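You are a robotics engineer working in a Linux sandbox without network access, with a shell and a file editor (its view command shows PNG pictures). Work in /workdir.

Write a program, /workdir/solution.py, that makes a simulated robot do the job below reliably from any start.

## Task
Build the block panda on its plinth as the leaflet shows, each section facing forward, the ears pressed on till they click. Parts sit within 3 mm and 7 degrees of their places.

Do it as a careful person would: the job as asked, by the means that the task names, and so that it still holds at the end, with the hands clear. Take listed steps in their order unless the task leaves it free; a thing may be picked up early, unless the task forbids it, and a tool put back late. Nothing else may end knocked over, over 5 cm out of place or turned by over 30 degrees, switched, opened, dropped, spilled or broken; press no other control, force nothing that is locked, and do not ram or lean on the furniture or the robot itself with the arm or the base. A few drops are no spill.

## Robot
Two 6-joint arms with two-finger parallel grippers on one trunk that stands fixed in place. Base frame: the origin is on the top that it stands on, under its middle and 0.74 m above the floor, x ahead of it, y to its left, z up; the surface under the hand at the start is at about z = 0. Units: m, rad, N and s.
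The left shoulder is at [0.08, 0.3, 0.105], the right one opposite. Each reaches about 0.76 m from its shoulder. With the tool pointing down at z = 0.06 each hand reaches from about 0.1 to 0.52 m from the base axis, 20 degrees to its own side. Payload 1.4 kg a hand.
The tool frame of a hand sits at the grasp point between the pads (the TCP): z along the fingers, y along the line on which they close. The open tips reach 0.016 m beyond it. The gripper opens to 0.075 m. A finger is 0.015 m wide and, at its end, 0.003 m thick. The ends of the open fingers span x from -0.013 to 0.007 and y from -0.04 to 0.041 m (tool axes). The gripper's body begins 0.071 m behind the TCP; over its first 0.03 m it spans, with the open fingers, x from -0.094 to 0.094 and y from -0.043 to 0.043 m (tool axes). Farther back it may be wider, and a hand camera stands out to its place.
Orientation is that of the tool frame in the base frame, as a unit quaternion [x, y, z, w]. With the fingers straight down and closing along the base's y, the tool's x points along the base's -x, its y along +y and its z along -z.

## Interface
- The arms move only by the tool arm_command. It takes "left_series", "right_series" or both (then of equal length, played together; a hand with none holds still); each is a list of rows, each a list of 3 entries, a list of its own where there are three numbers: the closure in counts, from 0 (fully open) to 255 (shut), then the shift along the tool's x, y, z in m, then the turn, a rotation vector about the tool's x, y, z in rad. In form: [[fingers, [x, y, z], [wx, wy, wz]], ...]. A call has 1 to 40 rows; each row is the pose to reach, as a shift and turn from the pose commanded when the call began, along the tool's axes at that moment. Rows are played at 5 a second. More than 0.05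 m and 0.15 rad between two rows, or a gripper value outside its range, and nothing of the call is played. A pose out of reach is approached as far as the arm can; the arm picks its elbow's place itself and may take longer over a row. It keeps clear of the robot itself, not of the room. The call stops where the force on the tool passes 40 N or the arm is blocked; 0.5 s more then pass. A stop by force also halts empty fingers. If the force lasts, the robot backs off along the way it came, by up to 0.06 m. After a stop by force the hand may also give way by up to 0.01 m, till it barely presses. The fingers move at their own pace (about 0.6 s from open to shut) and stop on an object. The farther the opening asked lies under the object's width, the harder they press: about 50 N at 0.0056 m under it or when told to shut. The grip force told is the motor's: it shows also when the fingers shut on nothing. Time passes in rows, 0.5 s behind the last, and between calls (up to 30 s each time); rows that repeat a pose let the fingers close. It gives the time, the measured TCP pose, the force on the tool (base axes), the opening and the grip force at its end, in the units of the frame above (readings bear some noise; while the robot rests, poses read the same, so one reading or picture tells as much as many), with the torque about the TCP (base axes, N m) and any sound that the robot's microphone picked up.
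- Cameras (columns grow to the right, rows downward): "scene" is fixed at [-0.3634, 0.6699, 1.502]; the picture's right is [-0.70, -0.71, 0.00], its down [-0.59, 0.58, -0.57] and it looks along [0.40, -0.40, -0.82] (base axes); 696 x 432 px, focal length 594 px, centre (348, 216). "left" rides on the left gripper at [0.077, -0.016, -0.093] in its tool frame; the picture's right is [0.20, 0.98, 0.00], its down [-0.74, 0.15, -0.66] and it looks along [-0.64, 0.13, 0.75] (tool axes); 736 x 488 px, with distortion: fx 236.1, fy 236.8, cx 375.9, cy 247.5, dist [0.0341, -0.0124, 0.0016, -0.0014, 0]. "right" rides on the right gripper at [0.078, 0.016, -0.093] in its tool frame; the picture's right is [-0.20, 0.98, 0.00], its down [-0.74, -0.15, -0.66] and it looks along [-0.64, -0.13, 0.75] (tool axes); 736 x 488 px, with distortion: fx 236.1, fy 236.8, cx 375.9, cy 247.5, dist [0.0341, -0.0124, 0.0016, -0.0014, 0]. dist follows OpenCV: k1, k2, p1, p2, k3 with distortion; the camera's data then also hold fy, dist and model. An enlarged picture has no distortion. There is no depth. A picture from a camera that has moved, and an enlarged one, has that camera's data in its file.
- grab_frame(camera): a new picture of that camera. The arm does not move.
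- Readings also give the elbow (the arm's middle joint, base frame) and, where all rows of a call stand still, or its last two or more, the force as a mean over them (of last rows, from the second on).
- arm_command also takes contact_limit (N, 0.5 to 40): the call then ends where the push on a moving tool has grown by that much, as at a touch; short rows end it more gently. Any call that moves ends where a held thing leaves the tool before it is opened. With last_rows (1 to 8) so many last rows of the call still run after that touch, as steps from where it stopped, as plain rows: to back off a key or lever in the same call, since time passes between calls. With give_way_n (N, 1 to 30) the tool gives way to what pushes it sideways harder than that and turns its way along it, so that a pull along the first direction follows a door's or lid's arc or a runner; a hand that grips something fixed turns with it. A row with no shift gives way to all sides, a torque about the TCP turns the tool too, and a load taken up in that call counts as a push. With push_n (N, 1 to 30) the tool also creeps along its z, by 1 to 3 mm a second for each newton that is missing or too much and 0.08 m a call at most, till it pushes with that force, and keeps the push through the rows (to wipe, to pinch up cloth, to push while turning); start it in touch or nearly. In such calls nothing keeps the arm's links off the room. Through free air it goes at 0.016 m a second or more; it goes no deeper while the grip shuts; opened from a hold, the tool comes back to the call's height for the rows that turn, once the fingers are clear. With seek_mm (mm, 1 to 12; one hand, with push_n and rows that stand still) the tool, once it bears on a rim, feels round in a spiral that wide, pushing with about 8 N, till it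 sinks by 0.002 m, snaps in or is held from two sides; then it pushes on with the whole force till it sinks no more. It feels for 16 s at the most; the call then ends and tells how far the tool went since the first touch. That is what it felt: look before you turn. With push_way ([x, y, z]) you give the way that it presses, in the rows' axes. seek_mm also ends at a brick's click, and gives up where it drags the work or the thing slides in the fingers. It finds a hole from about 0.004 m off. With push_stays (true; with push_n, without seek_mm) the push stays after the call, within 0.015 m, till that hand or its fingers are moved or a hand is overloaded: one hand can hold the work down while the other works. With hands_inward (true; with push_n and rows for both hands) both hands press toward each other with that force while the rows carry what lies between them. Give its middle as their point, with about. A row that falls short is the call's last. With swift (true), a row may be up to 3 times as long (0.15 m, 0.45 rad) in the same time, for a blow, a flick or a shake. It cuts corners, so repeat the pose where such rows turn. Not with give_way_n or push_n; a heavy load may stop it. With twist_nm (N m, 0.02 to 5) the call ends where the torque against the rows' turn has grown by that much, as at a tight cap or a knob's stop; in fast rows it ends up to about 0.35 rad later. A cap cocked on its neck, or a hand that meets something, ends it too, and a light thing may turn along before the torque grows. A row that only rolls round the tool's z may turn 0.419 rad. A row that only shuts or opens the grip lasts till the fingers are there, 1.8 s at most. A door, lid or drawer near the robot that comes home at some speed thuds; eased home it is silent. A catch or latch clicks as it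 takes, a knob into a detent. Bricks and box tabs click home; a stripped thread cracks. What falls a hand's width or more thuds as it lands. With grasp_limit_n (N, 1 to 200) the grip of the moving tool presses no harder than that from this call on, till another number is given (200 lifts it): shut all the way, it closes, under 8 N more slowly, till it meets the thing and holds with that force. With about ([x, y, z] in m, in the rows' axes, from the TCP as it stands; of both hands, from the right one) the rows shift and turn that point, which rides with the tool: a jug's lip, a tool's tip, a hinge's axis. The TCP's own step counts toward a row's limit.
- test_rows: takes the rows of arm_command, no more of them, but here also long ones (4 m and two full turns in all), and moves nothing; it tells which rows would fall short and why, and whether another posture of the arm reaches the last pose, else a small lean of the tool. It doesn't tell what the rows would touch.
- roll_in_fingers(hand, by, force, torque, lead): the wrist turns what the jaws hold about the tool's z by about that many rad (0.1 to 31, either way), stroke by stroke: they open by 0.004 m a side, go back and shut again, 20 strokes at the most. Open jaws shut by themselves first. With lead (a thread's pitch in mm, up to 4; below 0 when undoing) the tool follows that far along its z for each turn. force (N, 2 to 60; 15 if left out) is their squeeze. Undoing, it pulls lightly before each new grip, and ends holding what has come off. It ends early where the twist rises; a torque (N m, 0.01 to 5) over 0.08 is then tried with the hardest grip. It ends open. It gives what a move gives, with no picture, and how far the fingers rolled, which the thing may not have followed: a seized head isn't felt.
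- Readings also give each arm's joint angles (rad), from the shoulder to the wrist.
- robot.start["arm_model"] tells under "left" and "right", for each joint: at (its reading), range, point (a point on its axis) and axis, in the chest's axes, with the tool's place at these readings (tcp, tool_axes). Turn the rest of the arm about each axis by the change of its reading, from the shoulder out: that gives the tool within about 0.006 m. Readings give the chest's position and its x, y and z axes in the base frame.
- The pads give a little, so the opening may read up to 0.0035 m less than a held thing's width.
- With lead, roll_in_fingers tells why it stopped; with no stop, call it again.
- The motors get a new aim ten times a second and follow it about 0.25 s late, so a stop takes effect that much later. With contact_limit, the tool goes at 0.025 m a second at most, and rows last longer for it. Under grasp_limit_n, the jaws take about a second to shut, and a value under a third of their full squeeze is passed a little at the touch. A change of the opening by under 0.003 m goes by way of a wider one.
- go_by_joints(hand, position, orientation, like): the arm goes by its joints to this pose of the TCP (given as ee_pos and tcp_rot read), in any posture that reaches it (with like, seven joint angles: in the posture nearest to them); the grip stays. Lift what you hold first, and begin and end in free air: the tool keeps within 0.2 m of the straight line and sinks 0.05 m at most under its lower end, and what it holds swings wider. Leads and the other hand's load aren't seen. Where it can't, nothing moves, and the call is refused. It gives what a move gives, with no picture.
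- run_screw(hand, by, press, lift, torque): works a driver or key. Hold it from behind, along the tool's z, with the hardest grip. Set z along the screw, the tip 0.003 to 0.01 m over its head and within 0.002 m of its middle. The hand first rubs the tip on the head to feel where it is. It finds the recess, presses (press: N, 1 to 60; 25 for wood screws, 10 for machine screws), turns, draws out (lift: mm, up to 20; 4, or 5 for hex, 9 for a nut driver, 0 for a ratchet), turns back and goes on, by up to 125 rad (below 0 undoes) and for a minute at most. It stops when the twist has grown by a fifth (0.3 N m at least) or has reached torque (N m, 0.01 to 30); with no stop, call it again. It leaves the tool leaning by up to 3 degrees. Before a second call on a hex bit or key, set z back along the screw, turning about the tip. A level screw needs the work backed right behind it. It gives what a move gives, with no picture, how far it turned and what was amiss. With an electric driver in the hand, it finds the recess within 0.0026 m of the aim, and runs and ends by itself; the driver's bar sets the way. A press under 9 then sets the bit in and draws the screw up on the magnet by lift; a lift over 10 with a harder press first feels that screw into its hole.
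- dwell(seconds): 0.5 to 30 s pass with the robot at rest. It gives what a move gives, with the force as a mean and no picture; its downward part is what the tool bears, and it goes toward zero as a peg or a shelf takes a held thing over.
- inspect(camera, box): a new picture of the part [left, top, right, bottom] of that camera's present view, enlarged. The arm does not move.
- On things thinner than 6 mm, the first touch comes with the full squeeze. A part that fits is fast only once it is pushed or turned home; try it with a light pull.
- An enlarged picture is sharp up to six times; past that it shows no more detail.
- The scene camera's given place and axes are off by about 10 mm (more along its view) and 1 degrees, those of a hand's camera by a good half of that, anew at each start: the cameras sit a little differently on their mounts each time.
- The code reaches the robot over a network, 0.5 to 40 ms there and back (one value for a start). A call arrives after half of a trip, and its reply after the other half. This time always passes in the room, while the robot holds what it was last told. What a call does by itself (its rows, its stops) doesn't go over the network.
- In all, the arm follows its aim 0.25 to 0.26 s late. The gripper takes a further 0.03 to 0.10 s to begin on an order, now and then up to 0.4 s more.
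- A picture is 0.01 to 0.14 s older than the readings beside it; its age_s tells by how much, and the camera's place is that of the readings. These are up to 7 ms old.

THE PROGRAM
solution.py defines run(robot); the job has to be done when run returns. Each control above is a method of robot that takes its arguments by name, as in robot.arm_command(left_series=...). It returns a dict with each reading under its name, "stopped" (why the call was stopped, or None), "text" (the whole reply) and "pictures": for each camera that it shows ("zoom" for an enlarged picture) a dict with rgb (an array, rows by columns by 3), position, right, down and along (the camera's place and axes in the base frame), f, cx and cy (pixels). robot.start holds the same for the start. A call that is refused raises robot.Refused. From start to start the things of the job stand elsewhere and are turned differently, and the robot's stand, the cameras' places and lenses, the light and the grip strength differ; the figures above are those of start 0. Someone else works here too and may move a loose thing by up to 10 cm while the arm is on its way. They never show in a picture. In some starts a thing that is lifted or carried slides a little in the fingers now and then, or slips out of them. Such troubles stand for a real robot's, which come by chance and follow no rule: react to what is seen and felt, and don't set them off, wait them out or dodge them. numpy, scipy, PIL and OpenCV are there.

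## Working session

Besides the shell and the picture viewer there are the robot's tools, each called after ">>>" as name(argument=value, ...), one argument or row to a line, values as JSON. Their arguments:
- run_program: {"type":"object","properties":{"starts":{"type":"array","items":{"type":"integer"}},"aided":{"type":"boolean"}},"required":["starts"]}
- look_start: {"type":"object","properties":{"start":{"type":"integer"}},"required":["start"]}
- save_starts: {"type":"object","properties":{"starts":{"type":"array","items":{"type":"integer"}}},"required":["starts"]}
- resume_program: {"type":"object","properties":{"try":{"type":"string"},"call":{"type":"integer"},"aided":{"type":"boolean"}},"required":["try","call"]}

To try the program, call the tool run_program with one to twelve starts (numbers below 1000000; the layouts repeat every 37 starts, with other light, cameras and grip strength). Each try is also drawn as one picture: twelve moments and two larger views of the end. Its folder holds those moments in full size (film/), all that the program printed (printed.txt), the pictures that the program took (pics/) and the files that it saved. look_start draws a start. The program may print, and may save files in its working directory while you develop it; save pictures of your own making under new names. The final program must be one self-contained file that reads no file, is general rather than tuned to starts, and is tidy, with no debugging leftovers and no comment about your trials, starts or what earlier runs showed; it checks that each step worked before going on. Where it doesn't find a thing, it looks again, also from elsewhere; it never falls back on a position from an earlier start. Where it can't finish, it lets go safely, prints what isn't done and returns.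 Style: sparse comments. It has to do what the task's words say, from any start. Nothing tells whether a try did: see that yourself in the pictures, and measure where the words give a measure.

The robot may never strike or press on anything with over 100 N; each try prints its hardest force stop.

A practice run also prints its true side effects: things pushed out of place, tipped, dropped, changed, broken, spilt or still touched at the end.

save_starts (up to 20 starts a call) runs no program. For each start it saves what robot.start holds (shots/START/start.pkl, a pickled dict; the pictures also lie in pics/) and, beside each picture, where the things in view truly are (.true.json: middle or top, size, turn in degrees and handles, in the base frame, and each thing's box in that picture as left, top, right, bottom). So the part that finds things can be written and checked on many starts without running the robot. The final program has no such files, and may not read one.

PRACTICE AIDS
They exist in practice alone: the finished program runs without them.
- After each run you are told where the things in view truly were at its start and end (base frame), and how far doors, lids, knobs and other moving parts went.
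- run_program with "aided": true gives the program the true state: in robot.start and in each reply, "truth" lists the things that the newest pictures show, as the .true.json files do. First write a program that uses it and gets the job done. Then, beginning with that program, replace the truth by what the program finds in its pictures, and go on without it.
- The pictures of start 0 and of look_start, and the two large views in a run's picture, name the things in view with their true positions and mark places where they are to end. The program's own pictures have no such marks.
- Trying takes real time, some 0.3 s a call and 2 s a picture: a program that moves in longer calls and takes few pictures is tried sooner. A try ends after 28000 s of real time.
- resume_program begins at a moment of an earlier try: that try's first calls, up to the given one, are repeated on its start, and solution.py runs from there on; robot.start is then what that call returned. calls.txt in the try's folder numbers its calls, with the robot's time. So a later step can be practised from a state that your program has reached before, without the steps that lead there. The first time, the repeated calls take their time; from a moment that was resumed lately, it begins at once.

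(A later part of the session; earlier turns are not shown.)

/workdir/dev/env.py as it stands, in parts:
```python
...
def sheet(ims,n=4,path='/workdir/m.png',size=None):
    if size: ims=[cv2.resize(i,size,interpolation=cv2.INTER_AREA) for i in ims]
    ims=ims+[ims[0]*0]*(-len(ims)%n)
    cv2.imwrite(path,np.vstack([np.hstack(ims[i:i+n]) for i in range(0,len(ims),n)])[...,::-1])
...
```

```bash
cd /workdir; ls; ls dev src runs; cat src/a_base.py src/b_parts.py src/c_arm.py
```

```text
dev
m.png
m1.png
m14.png
m15.png
m16.png
m2.png
m3.png
m5.png
m6.png
pics
runs
shots
solution.py
src
start0
dev:
__pycache__
cam14.pkl
cam15.pkl
cam16.pkl
cam3.pkl
cam5.pkl
cam6.pkl
env.py
fits.pkl
kin.py
lib.py
o1.txt
o2.txt
show.py
t1.py
t2.py
t3.py
t4.py
t5.py

runs:
002_start1
003_start1
004_start1
005_start11
005_start9
006_start14
006_start15
006_start16
006_start3
006_start5
006_start6

src:
a_base.py
b_parts.py
c_arm.py
d_vision.py
"""Builds the block panda on its plinth, guided by the two hand cameras."""
import itertools

import cv2
import numpy as np
from scipy.spatial.transform import Rotation

MM = 1e-3
DEG = np.pi / 180


# ---------------------------------------------------------------- geometry

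def rot(v):
    return cv2.Rodrigues(np.asarray(v, float))[0]


def rotvec(R):
    return Rotation.from_matrix(R[:3, :3]).as_rotvec()


def frame(p=(0, 0, 0), R=np.eye(3)):
    M = np.eye(4)
    M[:3, :3], M[:3, 3] = R, p
    return M


def shift(x=0., y=0., z=0.):
    return frame((x, y, z))


def turn(axis, angle):
    c, s = np.cos(angle), np.sin(angle)
    i, j = (axis + 1) % 3, (axis + 2) % 3
    M = np.eye(4)
    M[i, i], M[i, j], M[j, i], M[j, j] = c, -s, s, c
    return M


def inv(M):
    return frame(-M[:3, :3].T @ M[:3, 3], M[:3, :3].T)


def apply(M, P):
    return np.asarray(P) @ M[:3, :3].T + M[:3, 3]


def nudge(M, d):
    """M shifted by d[:3] and turned about its own origin by d[3:], in the outer axes."""
    return frame(M[:3, 3] + d[:3], rot(d[3:]) @ M[:3, :3])


def offset(A, B):
    """The nudge that takes A to B."""
    return np.r_[B[:3, 3] - A[:3, 3], rotvec(B[:3, :3] @ A[:3, :3].T)]


def norm(v, axis=-1):
    return np.linalg.norm(v, axis=axis)


def unit(v):
    return np.asarray(v, float) / norm(v)


def heading(M):
    return np.arctan2(M[1, 0] - M[0, 1], M[0, 0] + M[1, 1])


def corners(lo, hi):
    return np.array(list(itertools.product(*zip(lo, hi))), float)
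# ---------------------------------------------------------------- the kit
# A part's frame: origin under the middle of its main block, -y to its front, z up.

CELL = np.array([8, 8, 6]) * MM
PEG_HEIGHT = 9 * MM
PLINTH_SIZE = np.array([190, 150, 16]) * MM
WHITE, BLACK, RED, YELLOW, GREY, BROWN, MAT, WOOD, OTHER = range(9)
PAINT = {'w': WHITE, 'k': BLACK, 'r': RED, 'y': YELLOW}
RIB = (1.0 * MM, .9 * MM, 1.2 * MM)  # depth, half width at the root and at the face


class Shape:
    """Quads for drawing, and boxes for keeping clear."""

    def __init__(self):
        self.faces, self.boxes = [], []

    def add(self, quad, colour, kind, anchor, fine=None):
        self.faces.append((quad, colour, kind, anchor, fine))

    def add_knob(self, x, y, z, rings, colour, fine=None):
        a = np.arange(13) * np.pi / 6
        loops = [np.c_[x + r * np.cos(a), y + r * np.sin(a), np.full(13, z + h)] for r, h in rings]
        at = (x, y, z + CELL[2] / 2)
        for level, (lo, hi) in enumerate(zip(loops, loops[1:])):
            for i in range(12):
                self.add([lo[i], lo[i + 1], hi[i + 1], hi[i]], colour, 18 + level * 4 + i // 3, at, fine)
        top = loops[-1]
        for i in range(5):
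            self.add([top[i], top[i + 1], top[10 - i], top[11 - i]], colour, 26, at, fine)

    def add_peg(self, x, y, z):
        self.add_knob(x * MM, y * MM, z, [(3.5 * MM, 0), (3.5 * MM, 6 * MM), (1.9 * MM, PEG_HEIGHT)], GREY)

    def finish(self):
        self.detail = []
        for fine in (False, True):
            quads, colour, kind, anchor, _ = map(np.array, zip(*[f for f in self.faces if f[4] in (None, fine)]))
            normal = np.cross(quads[:, 2] - quads[:, 0], quads[:, 3] - quads[:, 1])
            groups, group = np.unique(colour * 32 + kind, return_inverse=True)
            self.detail.append(dict(quads=quads, normal=normal / norm(normal)[:, None], anchor=anchor,
                                    group=group, colour=groups // 32, kind=groups % 32))
        self.boxes = np.array(self.boxes)
        self.lo, self.hi = self.boxes[:, 0].min(0), self.boxes[:, 1].max(0)
        self.middle = (self.lo + self.hi) / 2
        self.radius = norm(self.hi - self.lo) / 2
        return self


def upright_quad(a, b, z0, z1):
    return [[*a, z0], [*b, z0], [*b, z1], [*a, z1]]


def brick_shape(blocks, pegs=(), studs_from=None):
    """Blocks are (paint, x0, x1, y0, y1, z0, z1) in cells; a later one paints over an earlier one."""
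    shape, cells = Shape(), {}
    for paint, *span in blocks:
        lo, hi = np.array(span[::2], float), np.array(span[1::2], float)
        new = list(itertools.product(*[np.arange(a + .5, b) for a, b in zip(lo, hi)]))
        if any(c not in cells for c in new):
            shape.boxes.append([lo * CELL, hi * CELL])
        cells.update(dict.fromkeys(new, PAINT[paint]))
    height = max(c[2] for c in cells) + .5
    depth, root, face = RIB
    for (i, j, k), colour in cells.items():
        x, y, z = np.array([i, j, k]) * CELL
        z0, z1 = z - CELL[2] / 2, z + CELL[2] / 2
        ring = np.array([[-4, -4], [4, -4], [4, 4], [-4, 4]]) * MM + [x, y]
        if (i, j, k + 1) not in cells:
            shape.add(np.c_[ring, [z1] * 4], colour, 0, (x, y, z))
            if k + .5 < height or studs_from:
                shape.add_knob(x, y, z1, [(2.4 * MM, 0), (2.4 * MM, 1.6 * MM)], colour, True)
        if (i, j, k - 1) not in cells:
            shape.add(np.c_[ring[::-1], [z0] * 4], colour, 1, (x, y, z))
        for side, (di, dj) in enumerate([(0, -1), (1, 0), (0, 1), (-1, 0)]):
            def bare(n):
                return cells.get((i, j, n)) == colour and (i + di, j + dj, n) not in cells
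            if not bare(k) or bare(k - 1):
                continue
            run = next(n for n in itertools.count(1) if not bare(k + n))
            top = z0 + run * CELL[2]
            a, out, along = ring[side], np.array([di, dj]), np.array([-dj, di])
            shape.add(upright_quad(a, a + along * CELL[0], z0, top), colour, 2 + side, (x, y, z), False)
            line = [(0, 0)]
            for c in (2 * MM, 6 * MM):
                line += [(c - root, 0), (c - face, depth), (c + face, depth), (c + root, 0)]
            line = [a + along * u + out * v for u, v in line + [(CELL[0], 0)]]
            for n, (p, q) in enumerate(zip(line, line[1:])):
                at = (x + di * CELL[0], y + dj * CELL[1], z)
                shape.add(upright_quad(p, q, z0, top), colour, 2 + side + 4 * (n % 4), at, True)
            for tooth in (line[1:5], line[5:9]):
                shape.add(np.c_[tooth, [top] * 4], colour, 0, at, True)
                shape.add(np.c_[tooth[::-1], [z0] * 4], colour, 1, at, True)
    for x, y in pegs:
        shape.add_peg(x, y, height * CELL[2])
    shape.pegs = np.array([[x * MM, y * MM, height * CELL[2]] for x, y in pegs]).reshape(-1, 3)
    return shape.finish()


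def plinth_shape(pegs):
    shape = Shape()
    w, d, h = PLINTH_SIZE / [2, 2, 1]
    ring = np.array([[-w, -d], [w, -d], [w, d], [-w, d]])
    shape.boxes.append([[-w, -d, -h], [w, d, 0]])
    shape.add(np.c_[ring, [0] * 4], BROWN, 0, (9, 9, 0))
    for side in range(4):
        shape.add(upright_quad(ring[side], ring[(side + 1) % 4], -h, 0), BROWN, 2 + side, (9, 9, 0))
    for x, y in pegs:
        shape.add_peg(x, y, 0)
    shape.pegs = np.array([[x * MM, y * MM, 0] for x, y in pegs])
    return shape.finish()


def slab(paint, w, d, z0, z1):
    """A layer of w by d cells without its four corner cells."""
    return [(paint, -w / 2, w / 2, 1 - d / 2, d / 2 - 1, z0, z1), (paint, 1 - w / 2, w / 2 - 1, -d / 2, d / 2, z0, z1)]


def mirrored(*blocks):
    return [b for c, x0, x1, *rest in blocks for b in ((c, x0, x1, *rest), (c, -x1, -x0, *rest))]


PEG_PAIR = [(-20, 0), (20, 0)]
SHAPES = {
    'plinth': plinth_shape([(-20, 36), (20, 36), (-55, 40), (55, 40), (-55, 16), (55, 16),
                            (-27.2, -7), (-19.2, -23), (19.2, -7), (27.2, -23)]),
    'hip': brick_shape(slab('w', 10, 5, 0, 4), PEG_PAIR),
    'belly': brick_shape(slab('w', 10, 5, 0, 5) + [('w', -3, 3, -3.5, -2.5, 0, 4), ('y', -1, 1, -3.5, -2.5, 2, 4)],
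                         PEG_PAIR),
    'arm': brick_shape([('k', -1.5, 1.5, -1, 3, 0, 9), ('k', -1.5, 1.5, -3, -1, 0, 3)]
                       + mirrored(('w', .5, 1.5, -3, -2, 0, 1))),
    'leg': brick_shape([('k', -2, 2, -3.5, 3.5, 0, 3)], [(-4, -16), (4, -16)]),
    'foot': brick_shape([('k', -2, 2, -1.5, 1.5, 0, 4), ('w', -1, 1, -1.5, -.5, 1, 3)], studs_from=True),
    'shoulder': brick_shape(slab('k', 16, 5, 0, 2) + slab('k', 14, 5, 2, 3) + slab('k', 12, 5, 3, 4), PEG_PAIR),
    'scarf': brick_shape(slab('r', 10, 5, 0, 3) + [('r', 1, 3, -3.5, -2.5, 0, 3)], PEG_PAIR),
    'snout': brick_shape(slab('w', 10, 6, 0, 1) + slab('w', 12, 6, 1, 4) + [
        ('w', -2, 2, -4, -3, 0, 4), ('k', -1, 1, -4, -3, 3, 4), ('r', -1, 1, -4, -3, 1, 2)], [(-28, -4), (28, -4)]),
    'eyes': brick_shape(slab('w', 12, 6, 0, 4) + mirrored(
        ('k', 1, 3, -3, -2, 1, 4), ('k', 2, 4, -3, -2, 0, 3), ('w', 2, 3, -3, -2, 2, 3)), [(-20, -12), (20, -12)]),
    'head': brick_shape(slab('w', 12, 6, 0, 3) + [('y', -1, 1, -3, -2, 2, 3)],
                        [(-36, 4), (-28, 4), (28, 4), (36, 4)]),
    'ear': brick_shape([('k', -2, 2, -1.5, 1.5, 0, 3), ('k', -1, 1, -1.5, 1.5, 3, 4)], studs_from=True),
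}
# ---------------------------------------------------------------- the arms

HANDS = ('left', 'right')
SIDE = {'left': 1, 'right': -1}
DOWN = np.diag([-1., 1, -1, 1])
JOINT_LOW = np.array([-2.583, -1.536, .035, -1.536, .035, -2.059])
JOINT_HIGH = np.array([3.019, 2.059, 3.054, 1.536, 3.107, 2.059])
UPPER_ARM, FOREARM, WRIST, TOOL, CRANK = .264, (.245, .06), .0735, .1668, .044


def links(hand, q):
    """The frames of the six links, then that of the tool."""
    s = SIDE[hand]
    steps = [shift(.06, .3 * s) @ turn(2, -s * q[0]), shift(.02, 0, .105) @ turn(1, q[1]),
             shift(z=UPPER_ARM) @ turn(1, q[2] - np.pi / 2), shift(FOREARM[0], 0, FOREARM[1]) @ turn(1, q[3] - np.pi / 2),
             shift(z=-WRIST) @ turn(0, s * (q[4] - np.pi / 2)), turn(2, s * q[5]), shift(-CRANK, 0, -TOOL) @ DOWN]
    return list(itertools.accumulate(steps, np.matmul))


def joints_for(hand, M):
    """Joint angles for one tool pose or an array of them; NaN where it is too far."""
    s = SIDE[hand]
    x, z = M[..., :3, 0], M[..., :3, 2]
    w = M[..., :3, 3] - CRANK * x - TOOL * z - [.06, .3 * s, 0]
    pan = np.arctan2(w[..., 1], w[..., 0])
    c, n = np.cos(pan), np.sin(pan)
    (zr, zs), (xr, xs) = [(v[..., 0] * c + v[..., 1] * n, v[..., 1] * c - v[..., 0] * n) for v in (z, x)]
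    pitch, yaw = np.arctan2(-zr, -z[..., 2]), np.arcsin(np.clip(zs, -1, 1))
    u = np.hypot(w[..., 0], w[..., 1]) + WRIST * np.sin(pitch) - .02
    v = w[..., 2] + WRIST * np.cos(pitch) - .105
    d = np.hypot(u, v)
    cos = (UPPER_ARM ** 2 + d * d - norm(FOREARM) ** 2) / (2 * UPPER_ARM * d)
    lean = np.arctan2(u, v) - np.arccos(np.where(d < UPPER_ARM + norm(FOREARM), np.clip(cos, -1, 1), np.nan))
    dip = np.arctan2(FOREARM[1], FOREARM[0]) - np.arctan2(v - UPPER_ARM * np.cos(lean), u - UPPER_ARM * np.sin(lean))
    ahead, up = xr * np.cos(pitch) - x[..., 2] * np.sin(pitch), xr * np.sin(pitch) + x[..., 2] * np.cos(pitch)
    roll = np.arctan2(-xs * np.cos(yaw) - up * np.sin(yaw), -ahead)
    return np.stack([-s * pan, lean, dip - lean + np.pi / 2, pitch - dip + np.pi / 2, np.pi / 2 + s * yaw, s * roll], -1)
```

```bash
cd /workdir; cat src/d_vision.py; cat dev/env.py; cat dev/lib.py; cat solution.py
```

```text
# ---------------------------------------------------------------- pictures

class View:
    """A pinhole picture; pose takes camera axes to the base frame."""

    def __init__(self, rgb, K, pose, valid=None):
        self.rgb, self.K, self.pose = rgb, K, pose
        self.size = rgb.shape[1::-1]
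        self.valid = np.ones(rgb.shape[:2], np.float32) if valid is None else valid

    def project(self, P):
        X = apply(inv(self.pose), P) @ self.K.T
        return X[..., :2] / np.maximum(X[..., 2:], 1e-3)

    def rays(self, uv):
        uv = np.asarray(uv, float)
        return np.concatenate([uv, np.ones_like(uv[..., :1])], -1) @ (self.pose[:3, :3] @ np.linalg.inv(self.K)).T

    def on_level(self, uv, z):
        d, eye = self.rays(uv), self.pose[:3, 3]
        return eye + d * ((z - eye[2]) / np.minimum(d[..., 2:], -1e-3))

    def warped(self, R, K, size):
        H = K @ R.T @ self.pose[:3, :3] @ np.linalg.inv(self.K)
        rgb = self.rgb
        if K[0, 0] < .7 * self.K[0, 0]:
            rgb = cv2.GaussianBlur(rgb, (0, 0), .45 * self.K[0, 0] / K[0, 0])
        rgb = cv2.warpPerspective(rgb, H, size, flags=cv2.INTER_LINEAR, borderMode=cv2.BORDER_REPLICATE)
        return View(rgb, K, frame(self.pose[:3, 3], R), cv2.warpPerspective(self.valid, H, size))

    def facing(self, point, radius, pixel):
        """The picture as a camera aimed at the point would see it, with a pixel of that size there."""
        z = point - self.pose[:3, 3]
        f = norm(z) / pixel
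        z = unit(z)
        x = unit(np.cross(self.pose[:3, 1], z))
        n = int(radius / pixel)
        return self.warped(np.c_[x, np.cross(z, x), z], np.array([[f, 0, n], [0, f, n], [0, 0, 1]]), (2 * n + 1,) * 2)

    def scaled(self, k):
        K = np.array([[k, 0, (k - 1) / 2], [0, k, (k - 1) / 2], [0, 0, 1]]) @ self.K
        return self.warped(self.pose[:3, :3], K, tuple(int(n * k) for n in self.size))


class Drawing:
    """Bodies, given as (shape, pose), as the view would show them; face 0 is the background."""

    def __init__(self, view, bodies, fine, over=1):
        K = np.array([[over, 0, (over - 1) / 2], [0, over, (over - 1) / 2], [0, 0, 1]]) @ view.K
        size = np.array(view.size) * over
        self.face = np.zeros(size[::-1], np.int32)
        eye, to_camera = view.pose[:3, 3], inv(view.pose)
        planes, body, group, colour, kind = [[[0, 0, 1e-3]]], [[-1]], [[0]], [[OTHER]], [[0]]
        faces = groups = 1
        for b in far_to_near(bodies, eye):
            shape, pose = bodies[b]
            m, e, M = shape.detail[fine], apply(inv(pose), eye), to_camera @ pose
            reach = ((m['quads'][:, 0] - e) * m['normal']).sum(1)
            front = np.flatnonzero(reach < -1e-5)
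            X = apply(M, m['quads'][front]) @ K.T
            uv = np.clip(X[..., :2] / np.maximum(X[..., 2:], 1e-3), -2e4, 2e4)
            keep = (X[..., 2].min(1) > 4 * MM) & (uv.max(1) > 0).all(1) & (uv.min(1) < size).all(1)
            front, uv = front[keep], uv[keep]
            away = m['anchor'][front] - e
            order = np.lexsort((norm(m['quads'][front].mean(1)[:, :2] - e[:2]), np.round(abs(away[:, 2]), 6),
                                np.round(norm(away[:, :2]), 6)))[::-1]
            front = front[order]
            for n, quad in enumerate(np.round(uv[order] * 16).astype(np.int32), faces):
                cv2.fillConvexPoly(self.face, quad, n, cv2.LINE_8, 4)
            planes.append(m['normal'][front] @ M[:3, :3].T @ np.linalg.inv(view.K) / reach[front, None])
            body.append(np.full(len(front), b))
            group.append(m['group'][front] + groups)
            colour.append(m['colour'])
            kind.append(m['kind'])
            faces, groups = faces + len(front), groups + len(m['colour'])
        self.planes, self.body, self.group, self.colour, self.kind = map(
            np.concatenate, (planes, body, group, colour, kind))


def far_to_near(bodies, eye):
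    """An order of drawing, from the plane that parts each two bodies best."""
    n = len(bodies)
    hides = np.zeros((n, n), bool)
    if n > 1:
        points = np.array([apply(M, corners(s.lo, s.hi)) for s, M in bodies])
        aim = points.mean(1) - eye
        wide = np.array([s.radius + PEG_HEIGHT for s, _ in bodies]) / norm(aim)
        aim /= norm(aim)[:, None]
        near = np.arccos(np.clip(aim @ aim.T, -1, 1)) < wide[:, None] + wide
        for a, b in zip(*np.nonzero(np.triu(near, 1))):
            axes = np.c_[bodies[a][1][:3, :3], bodies[b][1][:3, :3]]
            axes = np.c_[axes, -axes]
            end, start = (points[a] @ axes).max(0), (points[b] @ axes).min(0)
            k = np.argmax(start - end)
            if eye @ axes[:, k] > (start[k] + end[k]) / 2:
                hides[b, a] = True
            else:
                hides[a, b] = True
    order, left = [], list(range(n))
    while left:
        order.append(min(left, key=lambda i: hides[i, left].sum()))
        left.remove(order[-1])
    return order


OPPONENT = np.array([[.33, .34, .33], [1., -1., 0.], [.35, .35, -.7]], np.float32)


def smooth(image, sigma):
    return cv2.GaussianBlur(image, (0, 0), sigma)


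def local_colours(image, group, weight, count, tile):
    """For each tile and group of faces, the mean colour which that group has around the tile."""
    h, w = group.shape
    ny, nx = h // tile + 1, w // tile + 1
    index = ((np.arange(h) // tile)[:, None] * nx + np.arange(w) // tile) * count + group
    sums = np.stack([np.bincount(index.ravel(), (weight * c).ravel(), ny * nx * count)
                     for c in (*cv2.split(image), 1)], -1).astype(np.float32).reshape(ny, nx, count * 4)
    total = 0
    for sigma, share in ((.8, 1), (2.5, 3e-3), (30, 1e-5)):
        A, B = [np.exp(-.5 * ((np.arange(n)[:, None] - np.arange(n)) / sigma) ** 2).astype(np.float32) for n in (ny, nx)]
        total = total + share * (B @ (A @ sums.reshape(ny, -1)).reshape(sums.shape))
    total = total.reshape(-1, 4)
    return total[:, :3] / (total[:, 3:] + 1e-12), index - group


class Template:
    """The drawn edges of each moving set of bodies, coloured from the picture itself."""

    def __init__(self, view, bodies, sets, blur, fine, by_class=False):
        over = 2
        d = Drawing(view, bodies, fine, over)
        face = d.face[::over, ::over]
        group = d.group[face]
        disc = cv2.getStructuringElement(cv2.MORPH_ELLIPSE, (2 * int(1.3 * blur + .5) + 1,) * 2)
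        small = group.astype(np.uint16)
        edge = cv2.dilate(small, disc) != cv2.erode(small, disc)
        if by_class:
            image = class_features(classify(view.rgb))
            table = CLASS_FEATURES[d.colour]
            drawn = table[d.group][d.face]
        else:
            image = view.rgb.astype(np.float32) @ OPPONENT.T
            used, index = np.unique(d.group, return_inverse=True)
            weight = view.valid * np.where(edge, .03, 1).astype(np.float32)
            table, base = local_colours(image, index[face], weight, len(used), max(12, int(5 * blur)))
            drawn = table[np.repeat(np.repeat(base, over, 0), over, 1) + index[d.face]]
        drawn = smooth(cv2.resize(drawn, view.size, interpolation=cv2.INTER_AREA), np.hypot(blur, .7))
        self.image = smooth(image, blur)
        self.noise = smooth(((self.image - drawn) ** 2).sum(2), 2 * blur + 2)

        # An edge moves with the nearest surface beside it.
        v, u = np.nonzero(edge & (smooth(view.valid, blur + 1) > .97))
        step = max(1, int(blur))
        keep = (u + 3 * v) % (step * step) == 0
        u, v = u[keep], v[keep]
        r = len(disc) // 2
        around = np.array([(0, 0)] + [(round(r * np.cos(a)), round(r * np.sin(a))) for a in np.arange(8) * np.pi / 4])
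        uu, vv = np.clip(u + around[:, :1], 0, view.size[0] - 1), np.clip(v + around[:, 1:], 0, view.size[1] - 1)
        faces = face[vv, uu]
        plane = d.planes[faces]
        nearness = plane[..., 0] * uu + plane[..., 1] * vv + plane[..., 2]
        best = nearness.argmax(0), np.arange(len(u))
        owner = d.body[faces[best]]
        points = view.pose[:3, 3] + view.rays(np.c_[u, v]) / nearness[best][:, None]
        slope = np.stack([cv2.Sobel(drawn, cv2.CV_32F, 1 - k, k, scale=1 / 8)[v, u] for k in (0, 1)], -1)
        self.view, self.parts = view, []
        for members in sets:
            k = np.isin(owner, members)
            self.parts.append((points[k], drawn[v[k], u[k]], slope[k], self.noise[v[k], u[k]]))
        self.share = step * step / (4 * np.pi * (blur ** 2 + 2))
        self.floor = (.15 if by_class else 3.) ** 2

    def equations(self, n, motion, pivot):
        """Normal equations for a further nudge of set n, which has made that motion since it was drawn."""
        points, drawn, slope, noise = self.parts[n]
        if len(points) < 10:
            return np.zeros((6, 6)), np.zeros(6)
        view, points = self.view, apply(motion, points)
        uv = view.project(points).astype(np.float32)
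        error = sample(self.image, uv) - drawn
        weight = self.share / (self.floor + .7 * noise + .3 * (error ** 2).sum(1))
        depth = (points - view.pose[:3, 3]) @ view.pose[:3, 2]
        P = view.K @ view.pose[:3, :3].T
        J = (P[:2] - uv[:, :, None] * P[2]) / depth[:, None, None]
        J = slope @ np.concatenate([J, np.cross((points - pivot)[:, None], J)], 2)
        J, weight = J.reshape(-1, 6), np.repeat(weight, 3)
        return (J.T * weight) @ J, -(J.T * weight) @ error.ravel()


def sample(image, uv):
    n = len(uv)
    grid = np.resize(uv, (n // 512 + 1, 512, 2))
    return cv2.remap(image, grid, None, cv2.INTER_LINEAR, borderMode=cv2.BORDER_REPLICATE).reshape(-1, 3)[:n]


# Per colour class: the mean and spread of (log brightness, log red/green, log green/blue).
COLOUR_MODEL = [(WHITE, (5.3, 0, .05), (.3, .05, .07)), (BLACK, (3.4, -.05, .03), (.45, .14, .14)),
                (RED, (4.5, 1.3, .15), (.5, .35, .25)), (YELLOW, (4.9, .27, 1.6), (.4, .12, .55)),
                (GREY, (4.7, -.02, -.02), (.3, .04, .05)), (BROWN, (4.5, .43, .52), (.4, .07, .12)),
                (MAT, (4.5, -.45, .33), (.4, .1, .09)), (WOOD, (5.1, .17, .33), (.3, .05, .1)),
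                (OTHER, (4.8, 0, .2), (2, 1.5, 1.5))]
CLASS_FEATURES = np.array([[1, 0, 0], [0, 1, 0], [0, 0, 1], [.3, -.5, .5], [.6, .2, 0], [0, 0, -1],
                           [0, 0, 0], [0, 0, 0], [0, 0, 0]], np.float32)


def colour_features(rgb):
    r, g, b = cv2.split(np.log(rgb.astype(np.float32) + 8))
    return np.stack([(r + g + b) / 3, r - g, g - b], -1)


def classify(rgb):
    x = colour_features(rgb)
    p = np.stack([np.exp(-.5 * (((x - np.float32(m)) / np.float32(s)) ** 2).sum(-1)) / np.float32(np.prod(s))
                  for _, m, s in COLOUR_MODEL], -1)
    return p / p.sum(-1, keepdims=True)


def class_features(p):
    return p @ CLASS_FEATURES


def spread(shift_mm, turn_deg):
    """The information matrix of a pose known to within these amounts."""
    return np.diag(1 / np.r_[np.broadcast_to(shift_mm, 3) * MM, np.broadcast_to(turn_deg, 3) * DEG] ** 2)


class Rigid:
    """Bodies that move as one, with a belief about their common pose."""

    def __init__(self, pose, bodies, belief):
        self.pose = self.expected = pose
        self.bodies, self.belief = bodies, belief
        self.seen = np.zeros((6, 6))

    def placed(self):
        return [(shape, self.pose @ M) for shape, M in self.bodies]


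def align(view, rigids, fixed, stages):
    """Moves the rigids till their drawing fits the picture. A stage is (scale, blur, fine, by class)."""
    ends = np.cumsum([len(r.bodies) for r in rigids])
    sets = [range(e - len(r.bodies), e) for r, e in zip(rigids, ends)]
    for scale, blur, fine, by_class in stages:
        bodies = [b for r in rigids for b in r.placed()] + fixed
        template = Template(view if scale == 1 else view.scaled(scale), bodies, sets, blur, fine, by_class)
        for n, r in enumerate(rigids):
            undo = inv(r.pose)
            for _ in range(6):
                r.seen, pull = template.equations(n, r.pose @ undo, r.pose[:3, 3])
                step = np.linalg.solve(r.seen + r.belief, pull - r.belief @ offset(r.expected, r.pose))
                r.pose = nudge(r.pose, step)
                if norm(step[:3]) + .05 * norm(step[3:]) < .03 * MM:
                    break
import glob,sys,pickle,os,time,json
os.environ["OPENBLAS_NUM_THREADS"]="1"
for _f in sorted(glob.glob('/workdir/src/*.py')): exec(compile(open(_f).read(),_f,'exec'),globals())
np.set_printoptions(precision=4,suppress=True,linewidth=170)
NAMES={'weighted plinth':'plinth','hip section':'hip','belly section':'belly','panda arm':'arm','panda leg':'leg','panda foot':'foot','shoulder section':'shoulder','panda scarf':'scarf','snout section':'snout','eye section':'eyes','head top':'head','panda ear':'ear'}
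def true_pose(t):
    k=NAMES[t['name']];s=SHAPES[k];M=frame(t['centre'])@turn(2,t['yaw']*DEG)
    hz=(s.lo[2]+s.hi[2]+(PEG_HEIGHT if len(s.pegs) else 0))/2
    return k,M@shift(-s.middle[0],-s.middle[1],-hz)
def pic_view(c):
    K=np.array([[c['f'],0,c['cx']],[0,c.get('fy',c['f']),c['cy']],[0,0,1]]);rgb=c['rgb']
    if 'dist' in c: rgb=cv2.undistort(rgb,K,np.array(c['dist']))
    return View(rgb,K,frame(c['position'],Rotation.from_matrix(np.c_[c['right'],c['down'],c['along']]).as_matrix()))
def overlay(view,bodies,fine=True,gam=.7,col=(255,0,255),mode='body'):
    d=Drawing(view,bodies,fine);g=d.group[d.face]
    if mode=='body': g=(d.body[d.face]+1)*64+d.colour[g]*2+(d.kind[g]==0)*(g>0)
    g=g.astype(np.uint16);e=cv2.dilate(g,np.ones((2,2)))!=cv2.erode(g,np.ones((2,2)))
    o=((view.rgb/255.)**gam*255).astype(np.uint8);o[e]=o[e]*.35+np.array(col)*.65;return o
def sheet(ims,n=4,path='/workdir/m.png',size=None):
    if size: ims=[cv2.resize(i,size,interpolation=cv2.INTER_AREA) for i in ims]
    ims=ims+[ims[0]*0]*(-len(ims)%n)
    cv2.imwrite(path,np.vstack([np.hstack(ims[i:i+n]) for i in range(0,len(ims),n)])[...,::-1])
def label(im,s,y=18):
    im=np.ascontiguousarray(im);cv2.putText(im,s,(4,y),0,.55,(0,0,0),3);cv2.putText(im,s,(4,y),0,.55,(255,255,0),1);return im
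def fmt(d): return np.r_[d[:3]/MM,d[3:]/DEG].round(2)
import numpy as np,cv2,pickle,os,time
from kin import *
np.set_printoptions(precision=4,suppress=True,linewidth=170)
def pose(r,h): return T(Rot.from_quat(r[h+'_tcp_rot']).as_matrix(),r[h+'_ee_pos'])
def tool(p,yaw=0,tilt=0,side=0): return T(Rz(np.radians(yaw))@Ry(-np.radians(tilt))@Rx(np.radians(side))@DOWN,p)
def go(robot,h,M):
    q=ik(h,M)
    return robot.go_by_joints(hand=h,position=M[:3,3].tolist(),orientation=Rot.from_matrix(M[:3,:3]).as_quat().tolist(),like=np.insert(q,2,0).tolist())
def rows(A,B,g,step=.03,hold=0):
    D=np.linalg.inv(A)@B;w=logR(D[:3,:3]);n=int(max(1,np.ceil(np.linalg.norm(D[:3,3])/step),np.ceil(np.linalg.norm(w)/.12)))
    return [[g,(D[:3,3]*min(1,k/n)).tolist(),(w*min(1,k/n)).tolist()] for k in range(1,n+1+hold)]
def diff(A,B): return np.r_[(B[:3,3]-A[:3,3])*1000,np.degrees(logR(B[:3,:3]@A[:3,:3].T))].round(2)
def camT(c): return T(np.c_[c['right'],c['down'],c['along']],c['position'])
def inv(M): return T(M[:3,:3].T,-M[:3,:3].T@M[:3,3])
def ap(M,P): return np.asarray(P)@M[:3,:3].T+M[:3,3]
def box_pts(lo,hi): return np.array([[x,y,z] for x in (lo[0],hi[0]) for y in (lo[1],hi[1]) for z in (lo[2],hi[2])])
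HULL=np.r_[box_pts([-.013,-.045,0],[.007,.045,.016]),box_pts([-.094,-.07,-.12],[.1,.07,-.071])]
def proj(c,P,C=None):
    X=ap(inv(camT(c) if C is None else C),np.atleast_2d(P))
    u,_=cv2.projectPoints(X,np.zeros(3),np.zeros(3),np.array([[c['f'],0,c['cx']],[0,c.get('fy',c['f']),c['cy']],[0,0,1]]),np.array(c.get('dist',np.zeros(5)),float))
    return u[:,0]
def plan_view(h,mount,P,d,dist,rng,zmin=.085,xmax=.5):
    best=None
    for k in range(1500):
        dd=d+rng.normal(size=3)*.25*rng.random();dd/=np.linalg.norm(dd);r=dist*rng.uniform(.9,1.4)
        ray=np.array([rng.uniform(-.6,.6),rng.uniform(-.7,-.5),1]);ray/=np.linalg.norm(ray)
        R=rv(dd*rng.uniform(-np.pi,np.pi))@Rot.align_vectors([dd],[ray])[0].as_matrix()
        M=T(R,P-dd*r)@inv(mount)
        q=ik(h,M)
        if q is None or (q<QLO+.08).any() or (q>QHI-.08).any(): continue
        H=ap(M,HULL)
        if H[:,2].min()<zmin or (H[:,0]-H[:,2]*.3).max()>xmax or np.hypot(H[:,0]-.06,H[:,1]-.3*SIDE[h]).min()<.12 or np.hypot(H[:,0],H[:,1]).min()<.12 or abs(q[0])>1.6: continue
        c=np.arccos(dd@d)+(r/dist-1)*.5+abs(ray[0])*.2
        if best is None or c<best[0]: best=(c,M)
    return best
import sys,os,warnings;sys.path.insert(0,'/workdir/dev');warnings.simplefilter('ignore')
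from lib import *
def run(robot):
    s=robot.start
    rng=np.random.default_rng(int(s['truth'][0]['centre'][0]*1000));out=[];truth={}
    park={h:tool([.22,.48*SIDE[h],.25],50*SIDE[h],40) for h in SIDE}
    for h in SIDE: go(robot,h,park[h])
    P0=np.array(s['truth'][0]['centre'])
    for h in SIDE:
      c=s['pictures'][h];mount=inv(pose(s,h))@camT(c);n=0
      for k in range(200000):
        M=tool([rng.uniform(.12,.45),SIDE[h]*rng.uniform(-.05,.45),rng.uniform(.11,.3)],rng.uniform(-170,170),rng.uniform(-25,55),rng.uniform(-20,20))
        q=ik(h,M)
        if q is None or not ((q>QLO+.06).all() and (q<QHI-.06).all()) or abs(q[0])>1.3: continue
        H=ap(M,HULL)
        if H[:,2].min()<.085 or (H[:,0]-H[:,2]*.3).max()>P0[0]+.08 or np.hypot(H[:,0]-.06,H[:,1]-.3*SIDE[h]).min()<.13 or np.hypot(H[:,0],H[:,1]).min()<.14: continue
        X=ap(inv(M@mount),np.array([t['centre'] for t in s['truth']]));u=X[:,:2]/X[:,2:]
        ok=(X[:,2]>0)&(X[:,2]<.45)&(abs(u[:,0])<1.3)&(u[:,1]>-.9)&(u[:,1]<-.2)
        if ok.sum()+2*ok[0]<5: continue
        try: r=go(robot,h,M)
        except robot.Refused as e: print(e);continue
        g=int(rng.choice([0,60,120,180,255]))
        r=robot.arm_command(**{h+'_series':[[g,[0,0,0],[0,0,0]]]*4})
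        z=robot.grab_frame(camera=h)
        out.append(dict(h=h,pic=z['pictures'][h],r={k:v for k,v in r.items() if k not in('text','truth')},truth=z['truth'],cmd=M))
        n+=1
        if n>=22: break
      go(robot,h,park[h])
    pickle.dump(dict(views=out,truth=s['truth']),open('views.pkl','wb'))
```

```bash
cd /workdir; cat dev/t4.py; echo ------; cat dev/t5.py; echo -----; cat dev/t2.py
```

```text
exec(open('/workdir/dev/env.py').read())
def scene_of(D):
    L={}
    for t in D['truth']+[t for v in D['views'] for t in v['truth']]:
        if t['name'] in NAMES or 'board' in t['name']: L[(t['name'],tuple(np.round(t['centre'][:2],2)))]=t
    return [(SHAPES[k],M) for k,M in (true_pose(t) for t in L.values() if t['name'] in NAMES)],[t for t in L.values() if 'board' in t['name']][0]
if __name__=='__main__':
  for st in map(int,sys.argv[1:]):
    D=pickle.load(open(f'/workdir/runs/006_start{st}/views.pkl','rb'));bodies,board=scene_of(D);ims=[];res=[]
    for v in D['views']:
        view=pic_view(v['pic']);cv2.fillPoly(view.valid,[np.array([[280,175],[470,175],[700,350],[700,488],[40,488],[40,350]])],0)
        best=None;C=view.pose
        s=view.scaled(.5);F=class_features(classify(s.rgb))*s.valid[...,None]
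        for roll in (-4,0,4):
          s.pose=C@turn(2,roll*DEG)
          d=Drawing(s,bodies,False);t=CLASS_FEATURES[d.colour][d.group][d.face]*s.valid[...,None]
          r=cv2.matchTemplate(cv2.copyMakeBorder(F,20,20,20,20,0),smooth(t,1.5),cv2.TM_CCORR)
          u=np.array(cv2.minMaxLoc(r)[3])-20
          if best is None or r.max()>best[0]: best=(r.max(),s.pose@turn(1,-u[0]/118/1.5)@turn(0,u[1]/118/1.3))
        view.pose=best[1]
        piv=frame(C[:3,3])
        r=Rigid(piv,[(b,inv(piv)@M) for b,M in bodies],spread(10,4))
        align(view,[r],[],[(.5,4,False,True),(.5,3,False,True),(.5,2,False,True),(.5,2,False,True),(1,2,False,True),(1,1.5,False,False),(1,1,True,False),(1,.7,True,False),(1,.7,True,False)])
        view.pose=piv@inv(r.pose)@view.pose
        sig=np.sqrt(np.diag(np.linalg.inv(r.seen+r.belief)))
        res.append((view.pose,sig));print(st,v['h'],fmt(offset(C,view.pose)),fmt(sig)[:3].max(),np.array(v['r'][v['h']+'_joint angles']).round(1))
        ims.append(overlay(view,bodies,False))
    pickle.dump(res,open(f'/workdir/dev/cam{st}.pkl','wb'))
    sheet(ims[::4],3,f'/workdir/m{st}.png',size=(552,366))
------
exec(open('/workdir/dev/env.py').read())
from scipy.optimize import least_squares
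def tcp(r,h): return frame(r[h+'_ee_pos'],Rotation.from_quat(r[h+'_tcp_rot']).as_matrix())
AX=[(2,-1),(1,0),(1,0),(1,0),(0,1),(2,1)]
def grav(h,q):
    L=links(h,q);s=SIDE[h]
    m=[0,1.4,1.0,.45,.4,.7];com=[[0,0,0],[0,0,.13],[.12,0,.055],[0,0,-.05],[0,0,-.02],[-.012,0,-.07]]
    c=[apply(L[i],com[i]) for i in range(6)]
    return np.array([sum(np.cross(c[k]-L[j][:3,3],[0,0,-9.81*m[k]]) for k in range(j,6))@L[j][:3,AX[j][0]]*(s*AX[j][1] if AX[j][1] else 1) for j in range(6)])
data={}
for st in (3,5,6,14,15,16):
    D=pickle.load(open(f'/workdir/runs/006_start{st}/views.pkl','rb'));cam=pickle.load(open(f'/workdir/dev/cam{st}.pkl','rb'))
    for h in HANDS:
        L=[]
        for v,(C,sig) in zip(D['views'],cam):
            if v['h']!=h: continue
            q=np.delete(v['r'][h+'_joint angles'],2);M=tcp(v['r'],h);G=pic_view(v['pic']).pose
            L.append(dict(q=q,mount=inv(links(h,q)[-1])@G,C=C,sig=sig,g=grav(h,q),cmd=v['cmd'],M=M,v=v))
        for a,b in zip(L,L[1:]): b['dir']=np.sign(b['q']-a['q'])
        L[0]['dir']=np.zeros(6)
        data[st,h]=L
def model(h,x,d,mount,mode):
    q=d['q']+x[:6]
    if mode>=1: q=q+x[12:18]*d['g']/[1,5,5,1,.5,.1]
    if mode>=2: q=q+x[18:24]*np.tanh(d['g']/.03)
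    if mode>=3: q=q+x[24:30]*d['dir']
    return links(h,q)[-1]@nudge(mount,x[6:12])
if __name__=='__main__':
  for (st,h),L in data.items():
    mount=L[0]['mount'];print(st,h,'mount sd',np.std([fmt(offset(mount,d['mount'])) for d in L],0).round(2),'track',np.std([fmt(offset(d['cmd'],d['M'])) for d in L],0).round(2))
    L=[d for d in L if d['sig'][:3].max()<.6*MM]
    for mode in (0,3):
        def res(x): return np.concatenate([fmt2(offset(model(h,x,d,mount,mode),d['C'])) for d in L]+[x/np.r_[[.03]*6,[.006]*3,[.01]*3,[.02]*18]*.5])
        fmt2=lambda d:np.r_[d[:3]/MM,d[3:]/DEG*4]
        r=least_squares(res,np.zeros(30),loss='soft_l1');e=r.fun[:-30].reshape(-1,6)/[1,1,1,4,4,4]
        print('  ',mode,len(L),(np.median(abs(e),0)*1.48).round(2),'off',(r.x[:6]/DEG).round(1),'mnt',fmt(r.x[6:12]).round(1), *([('g',(r.x[13:18]/DEG).round(1).tolist(),(r.x[19:24]/DEG).round(1).tolist(),(r.x[24:]/DEG).round(1).tolist())] if mode else []))
-----
exec(open('/workdir/dev/env.py').read())
V=[v for s in (9,11) for v in pickle.load(open(f'/workdir/runs/005_start{s}/views.pkl','rb'))]
def slide(view,shape,M):
    s=view.facing(apply(M,shape.middle),shape.radius+.035,1*MM)
    F=class_features(classify(s.rgb))*s.valid[...,None]
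    d=Drawing(s,[(shape,M)],False);t=CLASS_FEATURES[d.colour][d.group][d.face]
    t=t[30:-30,30:-30]
    r=cv2.matchTemplate(F,t,cv2.TM_CCORR)*2-cv2.matchTemplate(s.valid,(t**2).sum(2),cv2.TM_CCORR)*.6
    u=np.array(cv2.minMaxLoc(r)[3])-30
    return frame(s.pose[:3,:2]@u*MM)@M
out=[];t0=time.time()
for v in V:
    k,M=true_pose(v['truth']);s=SHAPES[k];view=pic_view(v['pic'])
    M1=slide(view,s,M)
    px=.2*MM if s.radius<.04 else .25*MM if k!='plinth' else .4*MM
    w=view.facing(apply(M1,s.middle),s.radius+.008,px)
    r=Rigid(M1,[(s,np.eye(4))],spread(6,4))
    align(w,[r],[],[(.25,2,False,True),(.25,1.5,False,False),(.5,2,True,False),(.5,1.5,True,False),(1,1.5,True,False),(1,1,True,False),(1,1,True,False)])
    v['fit']=r.pose;v['w']=w;v['k']=k
    print(k,v['view'],v['h'],fmt(offset(M,r.pose)),fmt(np.sqrt(np.diag(np.linalg.inv(r.seen+r.belief)))))
print((time.time()-t0)/len(V))
pickle.dump([(v['k'],v['view'],v['fit'],v['w'].rgb,v['w'].K,v['w'].pose,v['w'].valid) for v in V],open('/workdir/dev/fits.pkl','wb'))
seen={};ims=[]
for v in V:
    seen[v['k']]=seen.get(v['k'],0)+1
    if seen[v['k']] in (3,): ims.append(label(overlay(v['w'],[(SHAPES[v['k']],v['fit'])]),v['k']))
sheet(ims,4,size=(460,460))
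```

View /workdir/start0/pics/000_scene.png

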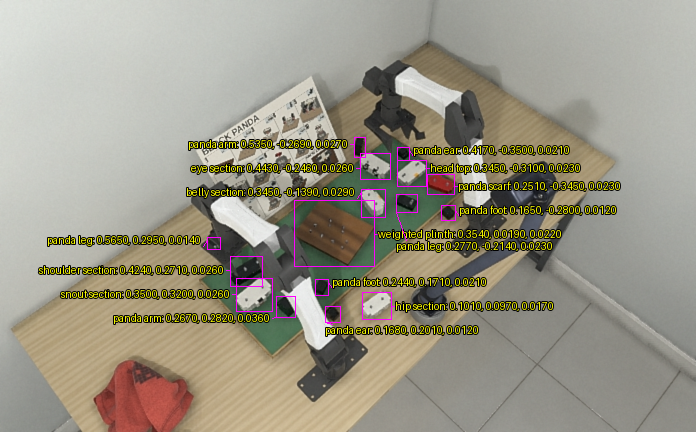

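View /workdir/runs/004_start1/pics/002_zoom.png

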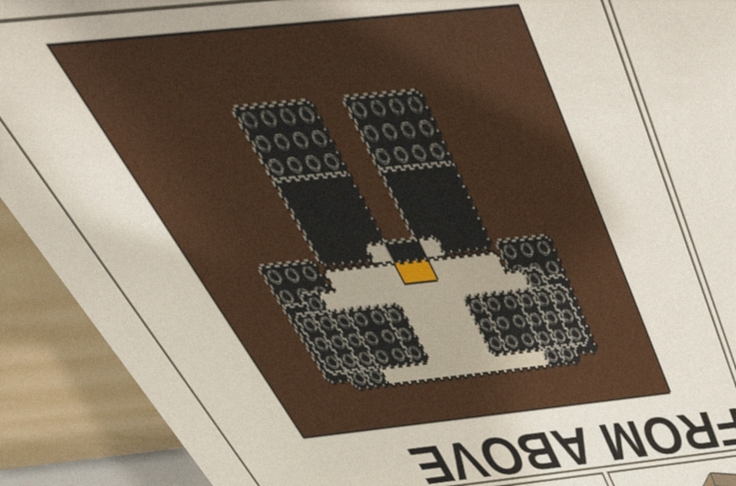

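```bash
cd /workdir; cat > dev/t6.py <<'E'
exec(open('/workdir/dev/env.py').read())
im=cv2.imread('runs/004_start1/pics/002_zoom.png')[...,::-1]
src=np.float32([[47.5,44.5],[519.5,4.5],[670,393],[303.5,437.5]])
S=6
# plinth coords -> picture (x right, y up)
P=np.float32([[95,-75],[-95,-75],[-95,75],[95,75]])
dst=np.c_[(P[:,0]+100)*S,(80-P[:,1])*S].astype(np.float32)
o=cv2.warpPerspective(im,cv2.getPerspectiveTransform(src,dst),(200*S,160*S),flags=cv2.INTER_CUBIC)
o=((o/255.)**.7*255).astype(np.uint8).copy()
for y in range(-48,72,8):
    cv2.line(o,(0,(80-y)*S),(130,(80-y)*S),(0,255,255),1);cv2.putText(o,str(y),(2,(80-y)*S),0,.5,(255,255,255));cv2.line(o,(585,(80-y)*S),(615,(80-y)*S),(0,0,255),1)
for x in range(-72,73,8):
    cv2.line(o,((x+100)*S,0),((x+100)*S,100),(0,255,255),1);cv2.putText(o,str(x),((x+100)*S,20),0,.4,(255,255,255))
sheet([o],1)
E
python dev/t6.py
```

```text
(no output)
```

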